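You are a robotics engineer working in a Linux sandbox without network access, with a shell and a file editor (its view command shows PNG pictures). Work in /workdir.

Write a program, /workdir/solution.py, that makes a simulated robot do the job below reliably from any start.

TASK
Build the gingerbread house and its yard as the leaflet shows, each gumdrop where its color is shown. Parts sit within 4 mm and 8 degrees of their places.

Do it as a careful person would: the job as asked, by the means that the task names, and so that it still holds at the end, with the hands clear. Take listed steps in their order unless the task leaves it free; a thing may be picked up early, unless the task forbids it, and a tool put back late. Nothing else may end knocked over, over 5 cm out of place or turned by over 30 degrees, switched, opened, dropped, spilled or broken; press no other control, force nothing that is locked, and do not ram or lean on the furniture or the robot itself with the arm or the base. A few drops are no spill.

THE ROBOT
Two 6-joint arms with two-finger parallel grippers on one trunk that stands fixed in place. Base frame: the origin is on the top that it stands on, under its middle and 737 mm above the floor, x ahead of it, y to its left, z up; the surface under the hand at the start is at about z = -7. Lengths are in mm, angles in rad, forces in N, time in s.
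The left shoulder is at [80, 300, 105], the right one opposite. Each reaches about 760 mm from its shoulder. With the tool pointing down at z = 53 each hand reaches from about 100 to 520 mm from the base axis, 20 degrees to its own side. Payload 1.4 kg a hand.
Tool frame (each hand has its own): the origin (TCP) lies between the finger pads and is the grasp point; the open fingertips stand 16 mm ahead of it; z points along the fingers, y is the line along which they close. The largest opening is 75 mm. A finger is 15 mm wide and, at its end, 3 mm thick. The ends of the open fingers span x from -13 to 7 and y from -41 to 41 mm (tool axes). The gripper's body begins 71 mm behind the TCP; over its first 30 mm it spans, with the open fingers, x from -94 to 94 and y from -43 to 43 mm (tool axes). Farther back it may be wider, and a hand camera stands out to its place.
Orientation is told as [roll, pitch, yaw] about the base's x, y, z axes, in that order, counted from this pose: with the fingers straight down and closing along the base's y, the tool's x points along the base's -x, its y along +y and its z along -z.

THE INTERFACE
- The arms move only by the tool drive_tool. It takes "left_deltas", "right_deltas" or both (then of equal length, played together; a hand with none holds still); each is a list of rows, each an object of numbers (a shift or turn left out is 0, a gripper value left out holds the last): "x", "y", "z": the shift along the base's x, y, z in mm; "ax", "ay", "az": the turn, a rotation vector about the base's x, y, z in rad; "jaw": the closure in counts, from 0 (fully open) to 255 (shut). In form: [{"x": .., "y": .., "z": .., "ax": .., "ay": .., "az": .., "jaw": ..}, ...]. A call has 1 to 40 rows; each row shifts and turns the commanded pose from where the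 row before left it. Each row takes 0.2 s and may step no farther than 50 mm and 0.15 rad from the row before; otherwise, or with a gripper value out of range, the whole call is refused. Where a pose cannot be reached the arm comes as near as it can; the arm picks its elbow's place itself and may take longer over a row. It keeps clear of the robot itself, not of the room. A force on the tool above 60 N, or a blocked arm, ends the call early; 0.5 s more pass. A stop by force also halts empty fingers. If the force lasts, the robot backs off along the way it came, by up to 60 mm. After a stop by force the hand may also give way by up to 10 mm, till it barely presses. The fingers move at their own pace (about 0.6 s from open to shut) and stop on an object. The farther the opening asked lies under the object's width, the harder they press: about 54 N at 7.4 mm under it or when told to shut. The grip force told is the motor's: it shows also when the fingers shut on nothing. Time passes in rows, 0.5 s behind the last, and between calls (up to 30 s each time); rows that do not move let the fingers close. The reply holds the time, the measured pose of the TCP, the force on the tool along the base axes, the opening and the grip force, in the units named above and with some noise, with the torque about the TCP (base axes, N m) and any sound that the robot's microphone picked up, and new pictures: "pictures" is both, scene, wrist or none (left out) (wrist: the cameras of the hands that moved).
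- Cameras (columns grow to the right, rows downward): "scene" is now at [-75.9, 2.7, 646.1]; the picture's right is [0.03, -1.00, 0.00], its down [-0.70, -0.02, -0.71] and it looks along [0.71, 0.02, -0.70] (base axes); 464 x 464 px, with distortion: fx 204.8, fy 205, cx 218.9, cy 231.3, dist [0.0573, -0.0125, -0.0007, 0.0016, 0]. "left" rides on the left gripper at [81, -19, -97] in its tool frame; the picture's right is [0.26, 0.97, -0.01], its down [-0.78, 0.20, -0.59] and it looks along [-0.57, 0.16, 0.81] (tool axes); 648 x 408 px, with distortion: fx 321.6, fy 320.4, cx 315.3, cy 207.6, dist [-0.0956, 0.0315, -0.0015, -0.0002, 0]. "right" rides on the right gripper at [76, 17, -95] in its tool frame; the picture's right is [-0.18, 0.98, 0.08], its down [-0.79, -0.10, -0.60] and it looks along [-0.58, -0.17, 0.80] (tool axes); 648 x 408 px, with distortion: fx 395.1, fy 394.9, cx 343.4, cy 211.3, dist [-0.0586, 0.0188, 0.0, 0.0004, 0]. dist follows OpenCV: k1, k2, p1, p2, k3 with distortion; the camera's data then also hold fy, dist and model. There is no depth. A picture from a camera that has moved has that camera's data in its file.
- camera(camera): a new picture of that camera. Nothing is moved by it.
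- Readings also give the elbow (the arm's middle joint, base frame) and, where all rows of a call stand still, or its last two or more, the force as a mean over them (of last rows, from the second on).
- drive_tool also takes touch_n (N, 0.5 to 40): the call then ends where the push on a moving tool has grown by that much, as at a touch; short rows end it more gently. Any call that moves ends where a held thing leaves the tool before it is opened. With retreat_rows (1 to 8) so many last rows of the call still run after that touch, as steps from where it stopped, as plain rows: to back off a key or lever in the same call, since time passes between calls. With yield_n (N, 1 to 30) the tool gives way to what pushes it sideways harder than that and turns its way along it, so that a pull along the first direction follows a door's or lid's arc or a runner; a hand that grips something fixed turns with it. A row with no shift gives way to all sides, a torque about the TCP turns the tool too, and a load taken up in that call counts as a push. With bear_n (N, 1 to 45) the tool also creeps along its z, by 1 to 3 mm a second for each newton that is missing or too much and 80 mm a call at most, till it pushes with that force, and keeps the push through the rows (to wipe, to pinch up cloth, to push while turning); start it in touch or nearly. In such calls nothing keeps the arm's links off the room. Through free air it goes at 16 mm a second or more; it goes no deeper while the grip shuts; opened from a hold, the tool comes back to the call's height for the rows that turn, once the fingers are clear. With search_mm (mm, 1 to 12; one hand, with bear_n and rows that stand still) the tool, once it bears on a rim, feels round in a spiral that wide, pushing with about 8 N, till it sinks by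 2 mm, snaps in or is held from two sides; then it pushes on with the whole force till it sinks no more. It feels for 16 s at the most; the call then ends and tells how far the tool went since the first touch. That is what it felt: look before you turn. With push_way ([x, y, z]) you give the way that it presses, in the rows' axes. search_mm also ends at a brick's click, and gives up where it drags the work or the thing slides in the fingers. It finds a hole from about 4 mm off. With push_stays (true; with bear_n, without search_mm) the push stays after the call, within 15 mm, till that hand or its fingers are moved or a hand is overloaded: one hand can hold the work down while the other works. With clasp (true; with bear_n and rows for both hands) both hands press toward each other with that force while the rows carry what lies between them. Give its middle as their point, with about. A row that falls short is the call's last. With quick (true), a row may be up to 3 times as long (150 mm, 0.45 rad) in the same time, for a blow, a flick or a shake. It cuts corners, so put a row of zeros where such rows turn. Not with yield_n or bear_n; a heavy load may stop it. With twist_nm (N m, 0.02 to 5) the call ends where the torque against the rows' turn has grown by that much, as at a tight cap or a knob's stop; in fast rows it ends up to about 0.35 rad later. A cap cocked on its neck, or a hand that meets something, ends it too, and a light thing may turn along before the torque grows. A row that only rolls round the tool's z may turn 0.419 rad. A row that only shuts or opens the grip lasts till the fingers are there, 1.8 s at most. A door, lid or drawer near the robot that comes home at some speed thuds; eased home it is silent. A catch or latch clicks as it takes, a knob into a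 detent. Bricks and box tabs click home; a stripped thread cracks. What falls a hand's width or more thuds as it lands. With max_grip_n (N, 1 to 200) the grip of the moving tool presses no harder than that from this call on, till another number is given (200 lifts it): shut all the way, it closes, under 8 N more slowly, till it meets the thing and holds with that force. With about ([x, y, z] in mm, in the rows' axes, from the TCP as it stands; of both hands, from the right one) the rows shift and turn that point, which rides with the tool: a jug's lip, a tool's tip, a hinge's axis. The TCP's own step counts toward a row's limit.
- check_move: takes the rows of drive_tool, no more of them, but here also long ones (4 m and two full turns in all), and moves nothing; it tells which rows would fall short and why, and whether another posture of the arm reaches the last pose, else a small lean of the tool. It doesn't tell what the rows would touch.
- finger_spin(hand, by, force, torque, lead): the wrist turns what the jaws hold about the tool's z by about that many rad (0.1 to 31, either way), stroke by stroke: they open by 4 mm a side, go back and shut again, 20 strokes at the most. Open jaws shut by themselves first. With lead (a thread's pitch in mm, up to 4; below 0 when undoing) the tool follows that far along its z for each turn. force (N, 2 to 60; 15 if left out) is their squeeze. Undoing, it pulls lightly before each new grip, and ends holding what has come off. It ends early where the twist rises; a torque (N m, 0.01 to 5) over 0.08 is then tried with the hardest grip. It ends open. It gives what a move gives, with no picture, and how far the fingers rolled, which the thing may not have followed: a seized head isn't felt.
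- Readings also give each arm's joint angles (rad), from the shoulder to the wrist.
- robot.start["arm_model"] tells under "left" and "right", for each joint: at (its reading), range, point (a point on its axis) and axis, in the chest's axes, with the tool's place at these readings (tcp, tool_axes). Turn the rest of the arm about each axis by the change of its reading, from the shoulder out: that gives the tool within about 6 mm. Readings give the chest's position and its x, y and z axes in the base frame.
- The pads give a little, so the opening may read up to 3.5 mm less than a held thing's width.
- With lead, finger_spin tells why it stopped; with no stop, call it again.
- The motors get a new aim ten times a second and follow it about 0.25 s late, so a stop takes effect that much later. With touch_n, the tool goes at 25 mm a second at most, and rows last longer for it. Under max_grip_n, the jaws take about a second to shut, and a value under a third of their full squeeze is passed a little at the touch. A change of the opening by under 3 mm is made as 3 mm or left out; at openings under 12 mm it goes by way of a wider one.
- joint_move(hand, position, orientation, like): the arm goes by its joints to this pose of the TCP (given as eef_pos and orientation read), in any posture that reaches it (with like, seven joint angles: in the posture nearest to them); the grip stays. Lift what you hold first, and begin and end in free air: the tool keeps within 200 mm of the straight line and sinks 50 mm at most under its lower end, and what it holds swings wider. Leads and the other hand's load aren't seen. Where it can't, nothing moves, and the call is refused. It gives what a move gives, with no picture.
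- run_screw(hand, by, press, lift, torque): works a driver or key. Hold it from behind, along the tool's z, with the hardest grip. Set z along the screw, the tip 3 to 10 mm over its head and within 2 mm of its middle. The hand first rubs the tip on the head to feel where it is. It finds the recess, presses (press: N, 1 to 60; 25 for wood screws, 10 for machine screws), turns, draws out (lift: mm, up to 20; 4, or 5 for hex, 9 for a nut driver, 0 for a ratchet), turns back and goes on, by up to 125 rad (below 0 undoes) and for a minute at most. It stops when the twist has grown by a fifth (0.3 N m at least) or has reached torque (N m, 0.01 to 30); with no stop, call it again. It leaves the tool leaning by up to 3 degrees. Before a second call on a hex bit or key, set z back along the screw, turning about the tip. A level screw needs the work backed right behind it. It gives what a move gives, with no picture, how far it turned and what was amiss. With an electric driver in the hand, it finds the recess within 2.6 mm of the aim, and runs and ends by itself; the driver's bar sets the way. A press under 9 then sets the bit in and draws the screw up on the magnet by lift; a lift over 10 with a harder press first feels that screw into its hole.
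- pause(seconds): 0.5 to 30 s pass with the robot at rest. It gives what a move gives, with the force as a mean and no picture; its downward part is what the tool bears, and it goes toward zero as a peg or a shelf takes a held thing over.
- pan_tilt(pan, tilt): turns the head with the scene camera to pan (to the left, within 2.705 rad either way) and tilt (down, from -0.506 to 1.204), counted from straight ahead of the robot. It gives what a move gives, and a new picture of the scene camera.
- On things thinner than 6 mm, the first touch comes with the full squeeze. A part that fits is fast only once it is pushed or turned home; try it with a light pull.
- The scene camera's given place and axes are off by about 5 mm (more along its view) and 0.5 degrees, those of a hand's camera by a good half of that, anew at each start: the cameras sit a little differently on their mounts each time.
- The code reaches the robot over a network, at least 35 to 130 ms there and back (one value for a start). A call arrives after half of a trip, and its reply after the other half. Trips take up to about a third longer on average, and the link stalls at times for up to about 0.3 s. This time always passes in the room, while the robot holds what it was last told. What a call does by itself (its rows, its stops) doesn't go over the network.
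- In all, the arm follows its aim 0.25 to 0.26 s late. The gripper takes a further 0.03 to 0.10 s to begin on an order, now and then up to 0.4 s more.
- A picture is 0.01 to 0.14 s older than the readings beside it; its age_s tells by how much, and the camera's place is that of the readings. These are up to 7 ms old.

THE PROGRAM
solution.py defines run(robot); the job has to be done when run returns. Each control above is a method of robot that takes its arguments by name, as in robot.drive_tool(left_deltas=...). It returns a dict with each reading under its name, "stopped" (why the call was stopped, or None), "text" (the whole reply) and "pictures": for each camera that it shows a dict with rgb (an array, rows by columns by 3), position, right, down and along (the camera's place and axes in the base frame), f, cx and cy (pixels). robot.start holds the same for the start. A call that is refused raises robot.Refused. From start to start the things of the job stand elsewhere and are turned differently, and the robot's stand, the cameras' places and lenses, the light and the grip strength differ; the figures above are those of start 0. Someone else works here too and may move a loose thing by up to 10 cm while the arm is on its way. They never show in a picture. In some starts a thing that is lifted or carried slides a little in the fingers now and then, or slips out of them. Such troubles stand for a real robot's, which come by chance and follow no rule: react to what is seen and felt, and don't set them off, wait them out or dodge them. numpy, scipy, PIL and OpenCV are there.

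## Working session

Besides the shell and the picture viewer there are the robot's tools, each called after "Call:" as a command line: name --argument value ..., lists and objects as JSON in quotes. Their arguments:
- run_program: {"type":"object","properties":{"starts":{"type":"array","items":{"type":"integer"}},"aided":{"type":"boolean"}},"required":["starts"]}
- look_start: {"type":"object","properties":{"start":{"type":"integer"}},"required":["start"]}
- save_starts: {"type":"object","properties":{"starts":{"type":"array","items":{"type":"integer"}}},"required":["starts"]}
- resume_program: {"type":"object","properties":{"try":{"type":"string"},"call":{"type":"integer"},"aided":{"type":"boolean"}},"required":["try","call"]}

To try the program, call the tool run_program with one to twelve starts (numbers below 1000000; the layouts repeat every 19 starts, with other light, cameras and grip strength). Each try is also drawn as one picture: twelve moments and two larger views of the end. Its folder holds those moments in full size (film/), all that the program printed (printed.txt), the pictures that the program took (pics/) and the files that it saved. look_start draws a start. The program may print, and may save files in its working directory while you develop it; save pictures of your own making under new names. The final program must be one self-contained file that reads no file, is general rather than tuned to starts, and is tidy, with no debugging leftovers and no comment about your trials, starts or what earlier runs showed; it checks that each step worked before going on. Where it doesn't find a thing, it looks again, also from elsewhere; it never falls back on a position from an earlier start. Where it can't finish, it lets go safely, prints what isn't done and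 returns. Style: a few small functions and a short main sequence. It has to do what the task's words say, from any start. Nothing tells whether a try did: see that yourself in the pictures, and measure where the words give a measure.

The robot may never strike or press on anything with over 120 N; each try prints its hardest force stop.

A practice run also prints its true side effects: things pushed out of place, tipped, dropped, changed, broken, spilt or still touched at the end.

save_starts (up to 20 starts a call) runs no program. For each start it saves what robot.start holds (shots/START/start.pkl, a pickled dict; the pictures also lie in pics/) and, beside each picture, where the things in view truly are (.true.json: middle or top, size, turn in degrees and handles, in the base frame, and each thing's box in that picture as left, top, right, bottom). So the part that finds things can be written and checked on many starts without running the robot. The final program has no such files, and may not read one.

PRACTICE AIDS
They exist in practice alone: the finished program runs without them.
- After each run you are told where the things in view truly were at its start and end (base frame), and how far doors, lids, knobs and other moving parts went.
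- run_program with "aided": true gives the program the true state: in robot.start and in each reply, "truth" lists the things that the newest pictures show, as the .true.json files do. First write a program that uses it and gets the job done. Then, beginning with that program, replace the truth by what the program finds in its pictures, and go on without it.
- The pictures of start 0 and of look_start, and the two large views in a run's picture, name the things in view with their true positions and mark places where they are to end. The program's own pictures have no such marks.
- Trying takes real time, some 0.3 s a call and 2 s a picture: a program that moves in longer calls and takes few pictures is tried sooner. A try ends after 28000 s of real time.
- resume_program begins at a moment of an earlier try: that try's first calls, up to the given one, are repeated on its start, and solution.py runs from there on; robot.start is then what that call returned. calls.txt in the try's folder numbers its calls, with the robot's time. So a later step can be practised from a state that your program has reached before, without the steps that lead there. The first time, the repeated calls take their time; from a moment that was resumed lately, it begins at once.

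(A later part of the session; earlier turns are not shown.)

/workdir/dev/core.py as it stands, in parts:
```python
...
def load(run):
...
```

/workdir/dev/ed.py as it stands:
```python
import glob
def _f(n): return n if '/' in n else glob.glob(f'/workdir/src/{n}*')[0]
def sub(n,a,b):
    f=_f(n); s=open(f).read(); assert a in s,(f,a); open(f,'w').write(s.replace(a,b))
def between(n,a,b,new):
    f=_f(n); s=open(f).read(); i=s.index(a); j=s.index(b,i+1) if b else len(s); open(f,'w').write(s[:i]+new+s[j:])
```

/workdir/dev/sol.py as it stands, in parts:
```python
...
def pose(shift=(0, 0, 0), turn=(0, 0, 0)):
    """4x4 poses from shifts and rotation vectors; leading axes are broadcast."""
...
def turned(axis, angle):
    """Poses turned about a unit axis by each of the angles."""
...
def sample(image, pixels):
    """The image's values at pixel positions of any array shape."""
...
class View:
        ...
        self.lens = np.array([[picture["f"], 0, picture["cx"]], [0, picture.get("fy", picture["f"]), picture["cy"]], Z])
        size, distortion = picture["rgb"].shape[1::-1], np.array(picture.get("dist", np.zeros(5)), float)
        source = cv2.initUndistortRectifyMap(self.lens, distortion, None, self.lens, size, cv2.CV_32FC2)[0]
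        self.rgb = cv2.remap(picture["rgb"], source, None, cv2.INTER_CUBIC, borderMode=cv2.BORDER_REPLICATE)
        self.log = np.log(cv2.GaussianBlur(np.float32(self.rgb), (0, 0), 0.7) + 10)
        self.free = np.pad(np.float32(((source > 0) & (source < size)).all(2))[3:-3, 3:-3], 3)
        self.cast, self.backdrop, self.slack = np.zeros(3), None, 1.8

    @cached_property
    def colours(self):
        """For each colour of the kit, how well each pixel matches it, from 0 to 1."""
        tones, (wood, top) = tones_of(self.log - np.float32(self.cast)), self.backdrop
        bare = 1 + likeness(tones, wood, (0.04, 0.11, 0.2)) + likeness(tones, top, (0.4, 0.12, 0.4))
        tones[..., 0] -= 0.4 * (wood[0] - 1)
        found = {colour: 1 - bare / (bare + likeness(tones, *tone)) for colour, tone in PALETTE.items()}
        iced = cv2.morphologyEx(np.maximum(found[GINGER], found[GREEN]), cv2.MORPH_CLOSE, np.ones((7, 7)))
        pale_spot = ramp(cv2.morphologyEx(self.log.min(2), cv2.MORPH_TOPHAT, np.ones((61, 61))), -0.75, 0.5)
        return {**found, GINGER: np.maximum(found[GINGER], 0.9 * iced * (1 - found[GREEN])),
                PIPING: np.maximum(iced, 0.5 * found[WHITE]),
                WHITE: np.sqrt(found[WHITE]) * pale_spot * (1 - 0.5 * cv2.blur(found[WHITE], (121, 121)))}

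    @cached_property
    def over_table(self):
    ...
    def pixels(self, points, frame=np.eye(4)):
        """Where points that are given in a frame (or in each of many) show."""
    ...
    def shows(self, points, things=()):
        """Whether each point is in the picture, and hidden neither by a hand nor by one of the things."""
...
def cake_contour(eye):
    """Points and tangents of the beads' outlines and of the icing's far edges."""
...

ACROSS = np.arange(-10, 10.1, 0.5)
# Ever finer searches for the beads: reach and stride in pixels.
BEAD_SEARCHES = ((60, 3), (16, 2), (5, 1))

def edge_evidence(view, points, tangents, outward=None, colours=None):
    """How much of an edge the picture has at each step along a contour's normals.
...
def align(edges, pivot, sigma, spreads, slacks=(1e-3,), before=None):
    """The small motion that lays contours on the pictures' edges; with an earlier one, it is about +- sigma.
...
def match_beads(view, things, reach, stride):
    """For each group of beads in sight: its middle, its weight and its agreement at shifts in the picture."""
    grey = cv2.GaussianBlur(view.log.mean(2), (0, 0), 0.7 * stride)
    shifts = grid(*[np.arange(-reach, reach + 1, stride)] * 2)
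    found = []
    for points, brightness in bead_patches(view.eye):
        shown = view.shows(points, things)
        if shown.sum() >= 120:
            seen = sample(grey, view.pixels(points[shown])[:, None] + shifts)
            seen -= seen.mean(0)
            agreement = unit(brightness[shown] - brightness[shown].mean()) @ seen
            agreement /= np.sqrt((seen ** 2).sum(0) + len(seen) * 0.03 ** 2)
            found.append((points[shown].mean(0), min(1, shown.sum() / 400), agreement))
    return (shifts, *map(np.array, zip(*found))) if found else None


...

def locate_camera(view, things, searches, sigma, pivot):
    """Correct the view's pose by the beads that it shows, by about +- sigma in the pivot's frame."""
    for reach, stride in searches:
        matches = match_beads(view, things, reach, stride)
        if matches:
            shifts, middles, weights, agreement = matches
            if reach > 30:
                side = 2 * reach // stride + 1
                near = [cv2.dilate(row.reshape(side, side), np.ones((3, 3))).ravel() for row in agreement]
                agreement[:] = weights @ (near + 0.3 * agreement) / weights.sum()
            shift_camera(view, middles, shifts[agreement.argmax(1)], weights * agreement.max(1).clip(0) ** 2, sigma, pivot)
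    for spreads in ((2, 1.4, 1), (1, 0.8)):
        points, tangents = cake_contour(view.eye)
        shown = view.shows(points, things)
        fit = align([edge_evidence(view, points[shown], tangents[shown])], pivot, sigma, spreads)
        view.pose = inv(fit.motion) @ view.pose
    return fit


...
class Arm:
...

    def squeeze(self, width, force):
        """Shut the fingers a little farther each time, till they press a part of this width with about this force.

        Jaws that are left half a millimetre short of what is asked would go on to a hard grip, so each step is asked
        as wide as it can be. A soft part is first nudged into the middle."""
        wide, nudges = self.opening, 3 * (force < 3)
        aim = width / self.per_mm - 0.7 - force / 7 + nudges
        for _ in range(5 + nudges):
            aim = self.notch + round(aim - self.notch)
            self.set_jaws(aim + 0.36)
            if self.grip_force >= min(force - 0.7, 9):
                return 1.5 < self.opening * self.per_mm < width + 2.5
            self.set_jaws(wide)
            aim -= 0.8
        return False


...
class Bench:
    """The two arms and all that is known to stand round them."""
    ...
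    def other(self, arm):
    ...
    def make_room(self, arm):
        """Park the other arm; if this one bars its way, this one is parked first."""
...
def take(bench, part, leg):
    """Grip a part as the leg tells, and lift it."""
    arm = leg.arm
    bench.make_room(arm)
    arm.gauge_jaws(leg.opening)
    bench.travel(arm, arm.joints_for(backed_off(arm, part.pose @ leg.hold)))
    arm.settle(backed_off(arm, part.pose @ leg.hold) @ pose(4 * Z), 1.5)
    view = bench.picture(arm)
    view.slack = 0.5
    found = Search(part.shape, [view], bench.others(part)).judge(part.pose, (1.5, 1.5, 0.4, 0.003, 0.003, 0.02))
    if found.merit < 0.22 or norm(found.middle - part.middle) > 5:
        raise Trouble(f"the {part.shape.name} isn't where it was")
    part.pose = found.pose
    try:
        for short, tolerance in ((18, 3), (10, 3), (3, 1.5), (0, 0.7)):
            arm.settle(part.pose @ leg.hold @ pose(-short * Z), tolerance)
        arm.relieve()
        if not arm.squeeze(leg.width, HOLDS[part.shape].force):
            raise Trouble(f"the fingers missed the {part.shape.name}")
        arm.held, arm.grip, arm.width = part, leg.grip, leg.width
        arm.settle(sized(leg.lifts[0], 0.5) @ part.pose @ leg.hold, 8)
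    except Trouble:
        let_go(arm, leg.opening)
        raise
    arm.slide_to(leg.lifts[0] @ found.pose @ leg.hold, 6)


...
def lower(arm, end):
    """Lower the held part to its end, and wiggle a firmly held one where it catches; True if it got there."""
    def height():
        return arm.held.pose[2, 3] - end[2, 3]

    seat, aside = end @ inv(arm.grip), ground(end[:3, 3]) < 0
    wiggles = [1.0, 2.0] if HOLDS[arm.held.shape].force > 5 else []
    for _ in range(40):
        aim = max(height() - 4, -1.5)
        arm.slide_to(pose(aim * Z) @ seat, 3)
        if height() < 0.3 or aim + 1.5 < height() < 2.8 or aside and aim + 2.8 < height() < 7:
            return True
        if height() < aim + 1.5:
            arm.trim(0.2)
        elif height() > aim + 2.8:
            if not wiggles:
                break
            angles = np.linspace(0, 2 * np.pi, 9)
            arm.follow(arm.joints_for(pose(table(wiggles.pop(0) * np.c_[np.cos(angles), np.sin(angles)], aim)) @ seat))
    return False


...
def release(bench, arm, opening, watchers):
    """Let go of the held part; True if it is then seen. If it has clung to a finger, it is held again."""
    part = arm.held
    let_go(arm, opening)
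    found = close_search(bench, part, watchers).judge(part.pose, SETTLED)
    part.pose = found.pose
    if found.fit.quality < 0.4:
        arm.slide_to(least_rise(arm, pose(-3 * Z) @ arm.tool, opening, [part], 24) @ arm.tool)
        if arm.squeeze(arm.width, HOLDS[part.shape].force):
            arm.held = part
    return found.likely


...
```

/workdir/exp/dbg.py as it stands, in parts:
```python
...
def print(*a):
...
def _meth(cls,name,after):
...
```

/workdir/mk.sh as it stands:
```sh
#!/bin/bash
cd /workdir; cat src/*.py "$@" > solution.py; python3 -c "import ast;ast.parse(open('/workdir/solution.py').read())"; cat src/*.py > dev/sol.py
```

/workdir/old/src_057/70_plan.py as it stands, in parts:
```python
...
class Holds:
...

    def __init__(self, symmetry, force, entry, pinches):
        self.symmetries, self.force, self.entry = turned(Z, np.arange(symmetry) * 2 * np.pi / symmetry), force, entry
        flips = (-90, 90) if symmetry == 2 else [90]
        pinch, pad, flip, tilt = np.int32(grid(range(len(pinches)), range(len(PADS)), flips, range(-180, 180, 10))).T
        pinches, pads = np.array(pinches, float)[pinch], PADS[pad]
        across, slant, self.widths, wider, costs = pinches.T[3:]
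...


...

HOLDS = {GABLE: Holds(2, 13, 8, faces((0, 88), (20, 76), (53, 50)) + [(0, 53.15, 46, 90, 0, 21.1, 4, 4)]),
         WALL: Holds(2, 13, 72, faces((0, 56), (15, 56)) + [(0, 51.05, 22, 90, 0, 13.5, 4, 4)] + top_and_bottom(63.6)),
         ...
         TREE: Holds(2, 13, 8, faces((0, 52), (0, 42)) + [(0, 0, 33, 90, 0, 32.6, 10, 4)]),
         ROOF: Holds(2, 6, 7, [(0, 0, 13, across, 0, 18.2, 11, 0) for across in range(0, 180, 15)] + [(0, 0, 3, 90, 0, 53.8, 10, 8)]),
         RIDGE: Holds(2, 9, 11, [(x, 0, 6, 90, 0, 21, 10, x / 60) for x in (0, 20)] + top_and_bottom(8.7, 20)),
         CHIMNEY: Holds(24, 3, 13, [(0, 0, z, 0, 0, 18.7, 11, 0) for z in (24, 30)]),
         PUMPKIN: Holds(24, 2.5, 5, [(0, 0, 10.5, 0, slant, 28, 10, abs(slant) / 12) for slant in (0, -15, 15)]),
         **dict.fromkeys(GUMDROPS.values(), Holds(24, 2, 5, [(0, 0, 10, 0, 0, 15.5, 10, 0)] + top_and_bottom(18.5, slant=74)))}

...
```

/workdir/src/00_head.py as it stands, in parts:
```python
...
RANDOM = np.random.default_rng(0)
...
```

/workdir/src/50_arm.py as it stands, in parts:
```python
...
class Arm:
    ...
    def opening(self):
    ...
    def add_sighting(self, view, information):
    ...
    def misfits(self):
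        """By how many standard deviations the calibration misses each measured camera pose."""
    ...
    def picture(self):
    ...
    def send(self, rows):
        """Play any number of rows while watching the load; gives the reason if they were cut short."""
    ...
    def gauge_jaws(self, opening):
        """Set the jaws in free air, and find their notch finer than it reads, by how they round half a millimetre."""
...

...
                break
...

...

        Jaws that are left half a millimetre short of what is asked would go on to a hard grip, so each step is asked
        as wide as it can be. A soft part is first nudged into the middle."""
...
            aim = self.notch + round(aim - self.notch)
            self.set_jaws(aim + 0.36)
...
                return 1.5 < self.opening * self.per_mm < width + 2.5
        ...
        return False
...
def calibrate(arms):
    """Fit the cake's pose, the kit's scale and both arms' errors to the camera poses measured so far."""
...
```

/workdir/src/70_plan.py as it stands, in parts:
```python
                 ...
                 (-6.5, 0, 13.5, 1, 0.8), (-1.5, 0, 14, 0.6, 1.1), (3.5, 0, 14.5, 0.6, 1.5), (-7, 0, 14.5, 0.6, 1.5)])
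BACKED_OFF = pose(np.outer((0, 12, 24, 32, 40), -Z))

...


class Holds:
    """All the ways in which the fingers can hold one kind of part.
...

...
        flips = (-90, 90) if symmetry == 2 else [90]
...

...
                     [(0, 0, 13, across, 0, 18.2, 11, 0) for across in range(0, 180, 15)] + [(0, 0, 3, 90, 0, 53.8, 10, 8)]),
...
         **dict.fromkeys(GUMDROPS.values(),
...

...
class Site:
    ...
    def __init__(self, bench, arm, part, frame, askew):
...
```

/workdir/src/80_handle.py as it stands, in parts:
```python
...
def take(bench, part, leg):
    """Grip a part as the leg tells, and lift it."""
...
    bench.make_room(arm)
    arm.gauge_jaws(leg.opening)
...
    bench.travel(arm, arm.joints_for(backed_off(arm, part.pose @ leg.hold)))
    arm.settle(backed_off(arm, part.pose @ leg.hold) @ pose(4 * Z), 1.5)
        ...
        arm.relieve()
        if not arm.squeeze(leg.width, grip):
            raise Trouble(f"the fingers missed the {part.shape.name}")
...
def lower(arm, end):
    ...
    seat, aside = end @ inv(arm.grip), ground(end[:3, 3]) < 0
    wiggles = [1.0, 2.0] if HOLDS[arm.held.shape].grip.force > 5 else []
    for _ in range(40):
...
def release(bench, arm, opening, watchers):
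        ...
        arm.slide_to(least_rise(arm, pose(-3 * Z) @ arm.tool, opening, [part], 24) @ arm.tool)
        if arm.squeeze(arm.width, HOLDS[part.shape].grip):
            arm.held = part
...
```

View /workdir/tmp/a.png

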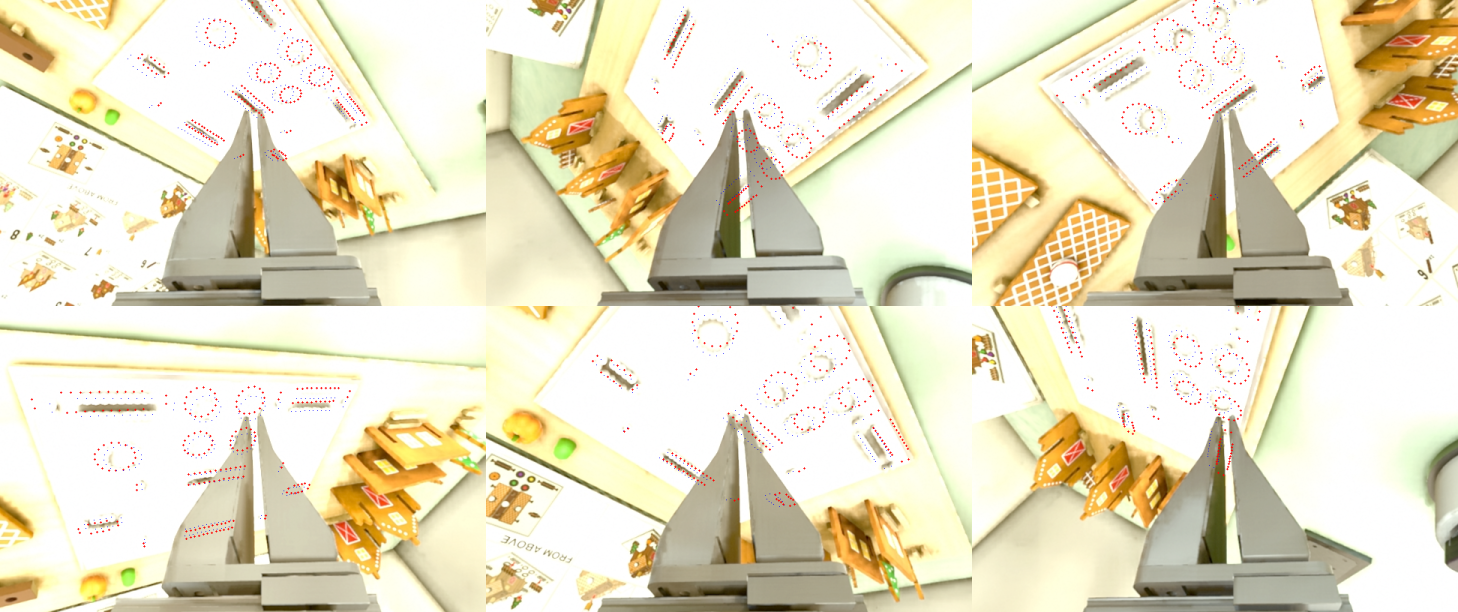

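```bash
cd /workdir && rm -rf old/src_057 && cp -r src old/src_057 && sed -n 60,63p exp/dbg.py && PYTHONPATH=dev python3 - <<'E'
from ed import *
sub('50','''    def squeeze(self, width, force):
        """Shut the fingers a little farther each time, till they press a part of this width with about this force.
''','''    def tune_jaws(self, opening, wanted):
        """Turn the jaws round in mid-move, which shifts their notch, till it suits the wanted opening."""
        for _ in range(16):
            if abs((self.notch - wanted + 0.5) % 1 - 0.5) < 0.13:
                break
            self.send([{"jaw": RANDOM.uniform(0, 40), "z": 0.01}, {"jaw": RANDOM.uniform(130, 170), "z": -0.01}])
            self.gauge_jaws(opening)

    def squeeze(self, width, grip):
        """Shut the fingers a little farther each time, till they press a part of this width with the grip's force.
''')
sub('50','''        wide, nudges = self.opening, 3 * (force < 3)
        aim = width / self.per_mm - 0.7 - force / 7 + nudges
        for _ in range(5 + nudges):''','''        wide, aim = self.opening, width / self.per_mm - grip.depth + grip.nudges
        for _ in range(5 + grip.nudges):''')
sub('50','if self.grip_force >= min(force - 0.7, 9):','if self.grip_force >= grip.force:')
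sub('70','''BACKED_OFF = pose(np.outer((0, 12, 24, 32, 40), -Z))
''','''BACKED_OFF = pose(np.outer((0, 12, 24, 32, 40), -Z))

# The least force that holds a part, how far under its width the jaws are sent, and in how many steps they come up to it.
Grip = namedtuple("Grip", "force depth nudges")
FIRM = Grip(9, 2.55, 0)
''')
sub('70','''    def __init__(self, symmetry, force, entry, pinches):
        self.symmetries, self.force, self.entry = turned(Z, np.arange(symmetry) * 2 * np.pi / symmetry), force, entry''','''    def __init__(self, symmetry, grip, entry, pinches):
        self.symmetries, self.grip, self.entry = turned(Z, np.arange(symmetry) * 2 * np.pi / symmetry), grip, entry''')
s=open('src/70_plan.py').read()
s=s.replace('Holds(2, 13,','Holds(2, FIRM,').replace('Holds(2, 6, 7, ','Holds(2, Grip(5.3, 1.55, 0), 7,\n                     ').replace('Holds(2, 9,','Holds(2, Grip(8.3, 2, 0),').replace('Holds(24, 3,','Holds(24, Grip(1.7, 0.68, 0),').replace('Holds(24, 2.5,','Holds(24, Grip(1.5, 1.05, 3),').replace('**dict.fromkeys(GUMDROPS.values(), Holds(24, 2, 5, ','**dict.fromkeys(GUMDROPS.values(),\n                         Holds(24, Grip(1.15, 1, 3), 5, ')
open('src/70_plan.py','w').write(s)
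sub('80','''    arm = leg.arm
    bench.make_room(arm)
    arm.gauge_jaws(leg.opening)
''','''    arm, grip = leg.arm, HOLDS[part.shape].grip
    bench.make_room(arm)
    arm.gauge_jaws(leg.opening)
    if part.shape is CHIMNEY:
        arm.tune_jaws(leg.opening, leg.width / arm.per_mm - grip.depth)
''')
sub('80','arm.squeeze(leg.width, HOLDS[part.shape].force)','arm.squeeze(leg.width, grip)')
sub('80','HOLDS[arm.held.shape].force > 5','HOLDS[arm.held.shape].grip.force > 5')
sub('80','arm.squeeze(arm.width, HOLDS[part.shape].force)','arm.squeeze(arm.width, HOLDS[part.shape].grip)')
E
cat src/00_head.py; grep -n -A12 "^HOLDS" src/70_plan.py; sed -n 45,205p src/65_survey.py
```

```text
_sq=Arm.squeeze
def _s(arm,w,f):
    n=ROBOT.n; r=_sq(arm,w,f); print('   grip',r,'w%.1f'%(w/arm.per_mm),*['%.1f/%.1f'%(t[3][arm.side+'_opening'],t[3][arm.side+'_grip_force']) for t in ROBOT.tr[n::2]]); return r
Arm.squeeze=_s
"""Build the gingerbread house and its yard with two arms and their hand cameras.

Everything is reckoned in the cake board's frame (mm): the origin is the middle of the icing,
x points away from the robot, y to the left and z up. The icing beads serve as the target on
which the arms are calibrated. Parts are found and measured by fitting their shapes to pictures.
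"""
import itertools
from contextlib import contextmanager, suppress
from functools import cached_property
from types import SimpleNamespace

import cv2
import numpy as np
from numpy.linalg import inv, norm
from scipy.linalg import block_diag
from scipy.spatial import KDTree
from scipy.spatial.distance import cdist
from scipy.spatial.transform import Rotation

X, Y, Z = np.eye(3)
RANDOM = np.random.default_rng(0)


class Trouble(Exception):
    """A step did not work; the message tells why."""


38:HOLDS = {GABLE: Holds(2, FIRM, 8, faces((0, 88), (20, 76), (53, 50)) + [(0, 53.15, 46, 90, 0, 21.1, 4, 4)]),
39-         WALL: Holds(2, FIRM, 72, faces((0, 56), (15, 56)) + [(0, 51.05, 22, 90, 0, 13.5, 4, 4)] + top_and_bottom(63.6)),
40-         FENCE: Holds(2, FIRM, 8, faces((0, 20), (13.65, 20)) + [(0, 0, 18, 90, 0, 63.6, 8, 4)] + top_and_bottom(30.8)),
41-         TREE: Holds(2, FIRM, 8, faces((0, 52), (0, 42)) + [(0, 0, 33, 90, 0, 32.6, 10, 4)]),
42-         ROOF: Holds(2, Grip(5.3, 1.55, 0), 7,
43-                     [(0, 0, 13, across, 0, 18.2, 11, 0) for across in range(0, 180, 15)] + [(0, 0, 3, 90, 0, 53.8, 10, 8)]),
44-         RIDGE: Holds(2, Grip(8.3, 2, 0), 11, [(x, 0, 6, 90, 0, 21, 10, x / 60) for x in (0, 20)] + top_and_bottom(8.7, 20)),
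45-         CHIMNEY: Holds(24, Grip(1.7, 0.68, 0), 13, [(0, 0, z, 0, 0, 18.7, 11, 0) for z in (24, 30)]),
46-         PUMPKIN: Holds(24, Grip(1.5, 1.05, 3), 5, [(0, 0, 10.5, 0, slant, 28, 10, abs(slant) / 12) for slant in (0, -15, 15)]),
47-         **dict.fromkeys(GUMDROPS.values(),
48-                         Holds(24, Grip(1.15, 1, 3), 5, [(0, 0, 10, 0, 0, 15.5, 10, 0)] + top_and_bottom(18.5, slant=74)))}
49-
50-


def fresh_slant(point, views):
    """A cost for each way of looking at a point, low for slanting ways from which it hasn't been seen."""
    earlier = [unit(point - view.eye) for view in views if view.shows(point[None])[0]]
    return 2 * abs(WAYS[:, 2] + 0.8) + sum(np.exp(5 * (WAYS @ way - 1)) for way in earlier)


def hiddenness(thing, others):
    """A cost for each way of looking at a thing, low where much of it shows."""
    skin = thing.shape.skin[:40]
    points = np.tile(carry(thing.pose, skin[:, :3]), (len(WAYS), 1))
    shown = ((-WAYS @ thing.pose[:3, :3] @ skin[:, 3:6].T).clip(0) * skin[:, 6]).ravel()
    for other in others:
        rows = np.flatnonzero(shown)
        shown[rows] *= ~other.hides(points[rows], points[rows] - 200 * WAYS[rows // len(skin)])
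    areas = shown.reshape(len(WAYS), -1).sum(1)
    return -np.log(areas / (areas.max() + 1e-6) + 0.05)


def located(bench, view):
    """The view, with its pose corrected by as much of the cake board as it shows."""
    if locate_camera(view, bench.parts, BEAD_SEARCHES[2:], [1] * 3 + [0.003] * 3, view.pose).quality > 0.4:
        view.slack = 0.5
    return view


def overview(bench, point, views):
    """A picture of the cake board round a point on it, from outside."""
    return bench.look(bench.nearest_arm(point), point, 250, fresh_slant(point, views) + WAYS @ point / 100)


def follow_cake(bench, side):
    """Look from one side whether the cake board has slid, and go by its new place if the other side shows that too."""
    starts, shifts = pose(*np.hsplit(grid(*[np.arange(-24, 25, 8)] * 2, [0], [0], [0], (-0.07, 0, 0.07)), 2)), []
    for point in grid([-60], (70 * side, -70 * side), [20]):
        quality, shift = cake_shift(overview(bench, point, []), bench.parts, starts)
        if quality < 0.4 or norm(shift * np.repeat((1, 100), 3)) < 2:
            return
        shifts.append(shift)
    bench.rebase(pose(*np.split(np.mean(shifts, 0), 2)))


def look_at(bench, thing, others, views, arm=None):
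    """One more picture of a thing, from a side that the views haven't shown."""
    distance = 150 + 1.3 * norm(thing.shape.high - thing.shape.middle)
    dislike = fresh_slant(thing.middle, views) + hiddenness(thing, others + bench.fixtures[1:3])
    return bench.look(arm or bench.nearest_arm(thing.middle), thing.middle, distance, dislike)


def explore(bench, views, interest):
    """One more picture of that part of the floor which is of interest and has been seen least."""
    seen = sum(view.shows(FLOOR, bench.parts) * ramp(norm(FLOOR - view.eye, axis=1), 520, 380) for view in views)
    point = FLOOR[(np.exp(-(cdist(FLOOR, FLOOR) / 110) ** 2) @ (interest * 0.3 ** seen)).argmax()]
    return bench.look(bench.nearest_arm(point), point, 300, fresh_slant(point, views) - 0.4 * abs(WAYS[:, 0]))


def best_find(search, loose):
    """The best of up to three searches over the whole area; the last one may take any pose."""
    finds = []
    while len(finds) < 3 and not any(thing.sure for thing in finds):
        finds.append(search.within(*AREA, loose and len(finds) == 2))
    return max(finds, key=lambda thing: (thing.sure, thing.merit))


def find_parts(bench, interest, looks):
    """Look round for the parts of the kit that aren't known; weak finds are made anew as more views come in."""
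    known, views, doubtful = list(bench.parts), [], []
    for attempt in range(5):
        for thing in doubtful[:3]:
            with suppress(Trouble):
                views.append(look_at(bench, thing, bench.others(thing), views))
        for _ in range(looks if attempt == 0 else 2):
            with suppress(Trouble):
                views.append(explore(bench, views, interest))
        bench.parts, doubtful = [part for part in bench.parts if part in known or part.sure and part.fit.quality > 0.5], []
        for index, kind in enumerate(KIT):
            if sum(part.shape is kind for part in bench.parts) == KIT[:index].count(kind):
                thing = best_find(Search(kind, views, bench.parts), attempt > 0)
                if thing.recognised:
                    bench.parts.append(thing)
                if not thing.sure or thing.fit.quality < 0.44 - 0.04 * attempt:
                    doubtful.append(thing)
        if not doubtful:
            break


def refind(part, views, others, reach):
    """The best fit for a part in new views, within a reach of where it was."""
    search = Search(part.shape, views, others)
    corners = carry(part.pose, part.shape.skin[:200, :3])
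    box = corners.min(0) - reach, corners.max(0) + reach
    best = max(search.judge(part.pose, RESTING), search.within(*box), key=lambda thing: thing.merit)
    best = search.polish(best)
    loose = search.judge(best.pose, LOOSE) if best.sure else search.within(*box, loose=True)
    tilted = loose.pose[2, :3] @ best.pose[2, :3] < np.cos(0.06)
    return loose if tilted and loose.merit > best.merit + 0.03 else best


def fallen(bench, part):
    """Where a part that was lost in the air has likely come down."""
    frames = pose(np.outer(np.arange(0, 600, 4), -Z)) @ part.pose
    index = (clearance(bench.scenery(part), carry(frames, part.shape.skin[:400, :3]), 0) < 6).argmax()
    return frames[index]


def inspect(bench, part):
    """Measure a part from close by; False if it isn't there."""
    others, views, part.pose = bench.others(part), [], fallen(bench, part)
    for count in (2, 1, 1):
        for _ in range(count):
            views.append(located(bench, look_at(bench, part, others, views)))
        found = refind(part, views, others, 30)
        moved = norm(found.middle - part.middle)
        if found.recognised or found.likely and moved < 4:
            part.pose = found.pose
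        if found.sure and moved < 15 or not found.likely and count == 1:
            break
    return part.pose is found.pose


def look_again(bench, part):
    """Search for a part that has gone from its place, near by at first."""
    bench.parts.remove(part)
    with bench.avoiding([Thing(Block(AREA[0], (*AREA[1, :2], part.shape.high[2] + WOOD_Z)))]):
        find_parts(bench, 0.01 + np.exp(-(norm((FLOOR - part.middle)[:, :2], axis=1) / 110) ** 2), 3)


def read_leaflet(bench):
    """The colours of the gumdrops' places, as the leaflet's view from above shows them."""
    hues = {RED: 0.35, YELLOW: 1.35, GREEN: 2.2, PURPLE: -0.6}
    spots = carry(LEAFLET, grid([0], np.arange(-190, 0, 0.5), np.arange(10, 70, 0.5)))
    middle, views = spots.mean(0), []
    for _ in range(5):
        views.append(bench.look(bench.nearest_arm(middle), middle, 230, fresh_slant(middle, views) - 2 * WAYS @ LEAFLET[:3, 0]))
        view = views[-1]
        red, green, blue = np.exp(sample(view.log, view.pixels(spots)) - view.cast).T * view.shows(spots)
        chroma = cv2.blur(np.c_[red - green, green - blue].reshape(380, 120, 2), (5, 5)) @ (1, 1j)
        dots = {colour: np.float32(abs(chroma) * ramp(abs(np.angle(chroma * np.exp(-1j * hue))), 0.75, 0.25))
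                for colour, hue in hues.items()}
        places = np.int32((0.59 * (GUMDROPS_AT - GUMDROPS_AT.mean(0))).round())
        scores = {order: np.min([np.roll(cv2.dilate(dots[colour], np.ones((5, 5))), -place, (1, 0))
                                 for colour, place in zip(order, places)], 0).max() for order in itertools.permutations(hues)}
        second, best = sorted(scores, key=scores.get)[-2:]
        if scores[best] > 1.4 * scores[second] + 4:
            return best
    raise Trouble("can't read the gumdrops' colours in the leaflet")


def survey(bench):
    """Calibrate the arms and find the parts."""
    for arm in bench.arms:
        arm.swing_through([arm.joints + (0, -0.35, 0.1, -0.15, 0, 0), arm.parked])
        arm.set_jaws(4)
    with bench.avoiding([Thing(Block(low, high)) for low, high in STOCK]):
        for arm in bench.arms:
            calibrate_arm(bench, arm)
            bench.fixtures += arm.stand()
        find_parts(bench, NEAR_BOARD, 12)
```

```bash
cd /workdir && PYTHONPATH=dev python3 - <<'E'
from ed import *
sub('00','from contextlib','from collections import namedtuple\nfrom contextlib')
sub('20','''    @cached_property
    def over_table(self):''','''    @cached_property
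    def glare(self):
        """The mask of the areas that are blown out to white."""
        return cv2.erode(np.float32(self.rgb.min(2) > 245), np.ones((3, 3)))

    @cached_property
    def over_table(self):''')
sub('40','''        shown = view.shows(points, things)
        fit = align(''','''        shown = view.shows(points, things) & (sample(view.glare, view.pixels(points)) < 0.5)
        fit = align(''')
E
grep -n -A16 "^def cake_shift" src/*.py | cut -d- -f3-; ./mk.sh; OMP_NUM_THREADS=1 python3 tmp/t75.py 057_start318 right | tail -10; python3 - <<'E'
import pickle,numpy as np,glob
for f in sorted(glob.glob('runs/05*/shots.pkl')):
    S=pickle.load(open(f,'rb'))[0]
    print(f[5:17],*['%s %.2f'%(side,np.mean([(s['picture']['rgb'].min(2)>245).mean() for s in S if s['side']==side and s['tag']=='cake'])) for side in('left','right')],end=' | ')
E
```

```text
src/45_find.py:24:def cake_shift(view, things, starts):
    """How the cake board and what stands on it have slid: the best of the fits that begin at these shifts."""
    def slid(shift):
        for spreads in SPREADS:
            edges = edge_evidence(view, carry(shift, points), tangents @ shift[:3, :3].T)
            fit = align([edges], np.eye(4), (8, 8, 0.5, 0.002, 0.002, 0.06), spreads)
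            shift = fit.motion @ shift
        return fit.quality, twist(shift) * (1, 1, 0, 0, 0, 1)

    lines = np.hstack(cake_contour(view.eye))
    lines = [lines[view.shows(lines[:, :3], things)]]
    lines += [np.hstack(outline(view, thing, things)[:2])[::3] for thing in things if ground(thing.middle) == 0]
    points, tangents = np.hsplit(np.vstack(lines), 2)
    return max(map(slid, starts), key=lambda found: found[0])


def fit_edges(shape, frame, views, others, sigma, pivot):
left 23 q0.53 [[0.92 0.71]] [ 0.03 -0.11 -0.04]
right 26 q0.26 [[-10.29   0.33]] [1.41 1.1  1.58]
right 28 q0.36 [[ -5.89 -11.65]] [ 0.04  1.07 -1.54]
right 30 q0.38 [[9.08 4.39]] [-0.8   1.4  -1.69]
right 32 q0.35 [[-0.2   1.34]] [-0.45  1.08 -1.79]
right 34 q0.37 [[-8.98  4.36]] [-0.19  1.07 -1.91]
right 36 q0.40 [[ -4.86 -10.82]] [-0.06  1.   -1.93]
right 38 q0.35 [[14.57 -5.95]] [-2.67  1.19 -0.76]
right 41 q0.35 [[ -0.03 -21.57]] [ 0.87  1.42 -1.61]
[array([ 0.08, -0.  ,  0.32,  1.73, -1.94,  0.31]), array([0., 0., 0., 0., 0., 0.])]
054_start222 left 0.00 right 0.00 | 054_start301 left 0.00 right 0.00 | 054_start302 left 0.00 right 0.00 | 054_start303 left 0.01 right 0.00 | 054_start305 left 0.00 right 0.00 | 054_start307 left 0.01 right 0.00 | 055_start310 left 0.00 right 0.00 | 055_start311 left 0.00 right 0.00 | 055_start312 left 0.00 right 0.00 | 055_start313 left 0.00 right 0.00 | 056_start314 left 0.00 right 0.01 | 056_start315 left 0.00 right 0.11 | 056_start316 left 0.00 right 0.00 | 056_start317 left 0.00 right 0.00 | 057_start318 left 0.01 right 0.40 | 057_start319 left 0.00 right 0.00 | 057_start323 left 0.00 right 0.00 | 057_start325 left 0.00 right 0.00 | 057_start327 left 0.00 right 0.00 | 057_start328 left 0.00 right 0.01 | 
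```

```bash
cd /workdir && PYTHONPATH=dev python3 - <<'E'
from ed import *
sub('20','''    @cached_property
    def glare(self):
        """The mask of the areas that are blown out to white."""
        return cv2.erode(np.float32(self.rgb.min(2) > 245), np.ones((3, 3)))

''','')
sub('40','''        points, tangents = cake_contour(view.eye)
        shown = view.shows(points, things) & (sample(view.glare, view.pixels(points)) < 0.5)
        fit = align([edge_evidence(view, points[shown], tangents[shown])], pivot, sigma, spreads)''','''        fit = align([edge_evidence(view, *cake_outline(view, things))], pivot, sigma, spreads)''')
sub('40','''def locate_camera(''','''def cake_outline(view, things):
    """Points and tangents of the cake board's contours, where they are neither hidden nor blown out to white."""
    points, tangents = cake_contour(view.eye)
    shown = view.shows(points, things) & (sample(view.log, view.pixels(points)).min(1) < GLARE)
    return points[shown], tangents[shown]


def locate_camera(''')
sub('40','''ACROSS = np.arange(-10, 10.1, 0.5)
''','''ACROSS = np.arange(-10, 10.1, 0.5)
GLARE = np.log(240 + 10)
''')
sub('45','''    lines = np.hstack(cake_contour(view.eye))
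    lines = [lines[view.shows(lines[:, :3], things)]]
''','''    lines = [np.hstack(cake_outline(view, things))]
''')
E
grep -n -A8 "^def sample" src/10_geom.py; ./mk.sh; cat > tmp/t80.py <<'E'
import sys; sys.path[:0]=['dev','tmp']
from off import *
for run in sys.argv[1:]:
  D=pickle.load(open(f'runs/{run}/shots.pkl','rb')); S,st=D[:2]
  B=Bench(SimpleNamespace(start=st)); out=[]
  for s in S:
    if s['tag']!='cake': continue
    a=B.arms[s['side']=='right']; o=B.other(a); a.reply=dict(a.reply); o.reply=dict(o.reply)
    a.robot.camera=lambda camera:{'pictures':{camera:s['picture']}}
    a.reply[a.side+'_opening']=s['opening']; o.joints=s['ojoints']; o.play=a.play=0; a.note=lambda r:None; a.joints=s['joints']
    v=B.picture(a); p0=v.pose.copy(); c0=v.pixels(np.zeros((1,3)))
    fit=locate_camera(v,[],BEAD_SEARCHES[len(a.sightings)>3:],[6]*3+[.06]*3,v.pose); p1=v.pose.copy(); d=v.pixels(np.zeros((1,3)))-c0; n=len(cake_outline(v,[])[0])
    wrong=[]
    if s['side']=='right':
      for k in range(6):
        v.pose=turned(Z,k)@pose(14*X)@turned(Z,-k)@p1; wrong.append(locate_camera(v,[],BEAD_SEARCHES[2:],[6]*3+[.06]*3,v.pose).quality)
      v.pose=p1
      print(s['side'],s['call'],'q%.2f'%fit.quality,n,d,'wrong',np.array(wrong))
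    if fit.quality>.4: a.add_sighting(v,fit.information); calibrate(B.arms)
  print([np.degrees(a.offsets) for a in B.arms],[np.sqrt((a.misfits()**2).mean()) for a in B.arms])
E
OMP_NUM_THREADS=1 python3 tmp/t80.py 057_start318 056_start315
```

```text
58:def sample(image, pixels):
59-    """The image's values at pixel positions of any array shape."""
60-    count = pixels.size // 2
61-    padded = np.zeros((count // 1024 + 1, 1024, 2), np.float32)
62-    padded.reshape(-1, 2)[:count].reshape(pixels.shape)[:] = pixels
63-    values = cv2.remap(image, padded, None, cv2.INTER_LINEAR, borderMode=cv2.BORDER_REPLICATE)
64-    return values.reshape((-1,) + image.shape[2:])[:count].reshape(pixels.shape[:-1] + image.shape[2:])
65-
66-
right 26 q0.38 239 [[-10.45   0.03]] wrong [0.25 0.28 0.3  0.33 0.34 0.37]
right 28 q0.46 546 [[ -5.85 -11.61]] wrong [0.35 0.41 0.45 0.43 0.38 0.37]
right 30 q0.47 686 [[ 3.03 -4.32]] wrong [0.39 0.32 0.28 0.44 0.32 0.38]
right 32 q0.49 230 [[-0.81  0.25]] wrong [0.25 0.33 0.32 0.44 0.29 0.36]
right 34 q0.49 387 [[-1.33  0.2 ]] wrong [0.29 0.39 0.34 0.24 0.22 0.31]
right 36 q0.51 284 [[-0.11  2.21]] wrong [0.37 0.41 0.41 0.36 0.36 0.33]
right 38 q0.50 350 [[0.22 1.86]] wrong [0.36 0.35 0.41 0.31 0.27 0.5 ]
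right 41 q0.46 414 [[1.42 0.33]] wrong [0.27 0.24 0.37 0.45 0.34 0.33]
[array([ 0.3 ,  0.05,  0.32,  1.73, -1.92,  0.29]), array([ 0.19,  0.  , -0.18, -0.17, -0.72,  2.07])] [np.float64(0.4152814029471281), np.float64(0.32682518134061905)]
right 26 q0.47 1081 [[-0.24 -7.81]] wrong [0.27 0.3  0.32 0.25 0.28 0.29]
right 28 q0.43 1050 [[-1.52 -0.74]] wrong [0.23 0.31 0.26 0.21 0.3  0.27]
right 30 q0.52 849 [[-2.86  1.03]] wrong [0.23 0.31 0.33 0.21 0.2  0.34]
right 32 q0.54 1077 [[1.48 1.51]] wrong [0.24 0.21 0.23 0.25 0.23 0.25]
right 34 q0.54 853 [[0.49 0.3 ]] wrong [0.26 0.23 0.2  0.35 0.21 0.28]
right 36 q0.53 867 [[0.31 0.51]] wrong [0.27 0.25 0.31 0.27 0.21 0.31]
right 38 q0.50 637 [[-0.37  0.29]] wrong [0.26 0.4  0.36 0.27 0.31 0.36]
right 40 q0.55 826 [[ 0.05 -0.15]] wrong [0.29 0.3  0.32 0.19 0.21 0.3 ]
right 43 q0.52 785 [[ 0.41 -0.53]] wrong [0.33 0.27 0.31 0.31 0.29 0.38]
[array([ 0.27,  0.03, -0.5 , -3.07, -2.03, -1.13]), array([-0.49,  0.11,  0.24, -1.32,  1.29, -0.8 ])] [np.float64(0.3978726453116034), np.float64(0.24165830306288572)]
```

```bash
cd /workdir && cat >> exp/dbg.py <<'E'
_meth(Arm,'tune_jaws',lambda r,arm,o,w:print('   tuned %.2f'%((arm.notch-w+.5)%1-.5)))
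E
./mk.sh exp/dbg.py && python3 -c "import solution"
```

```text
(no output)
```

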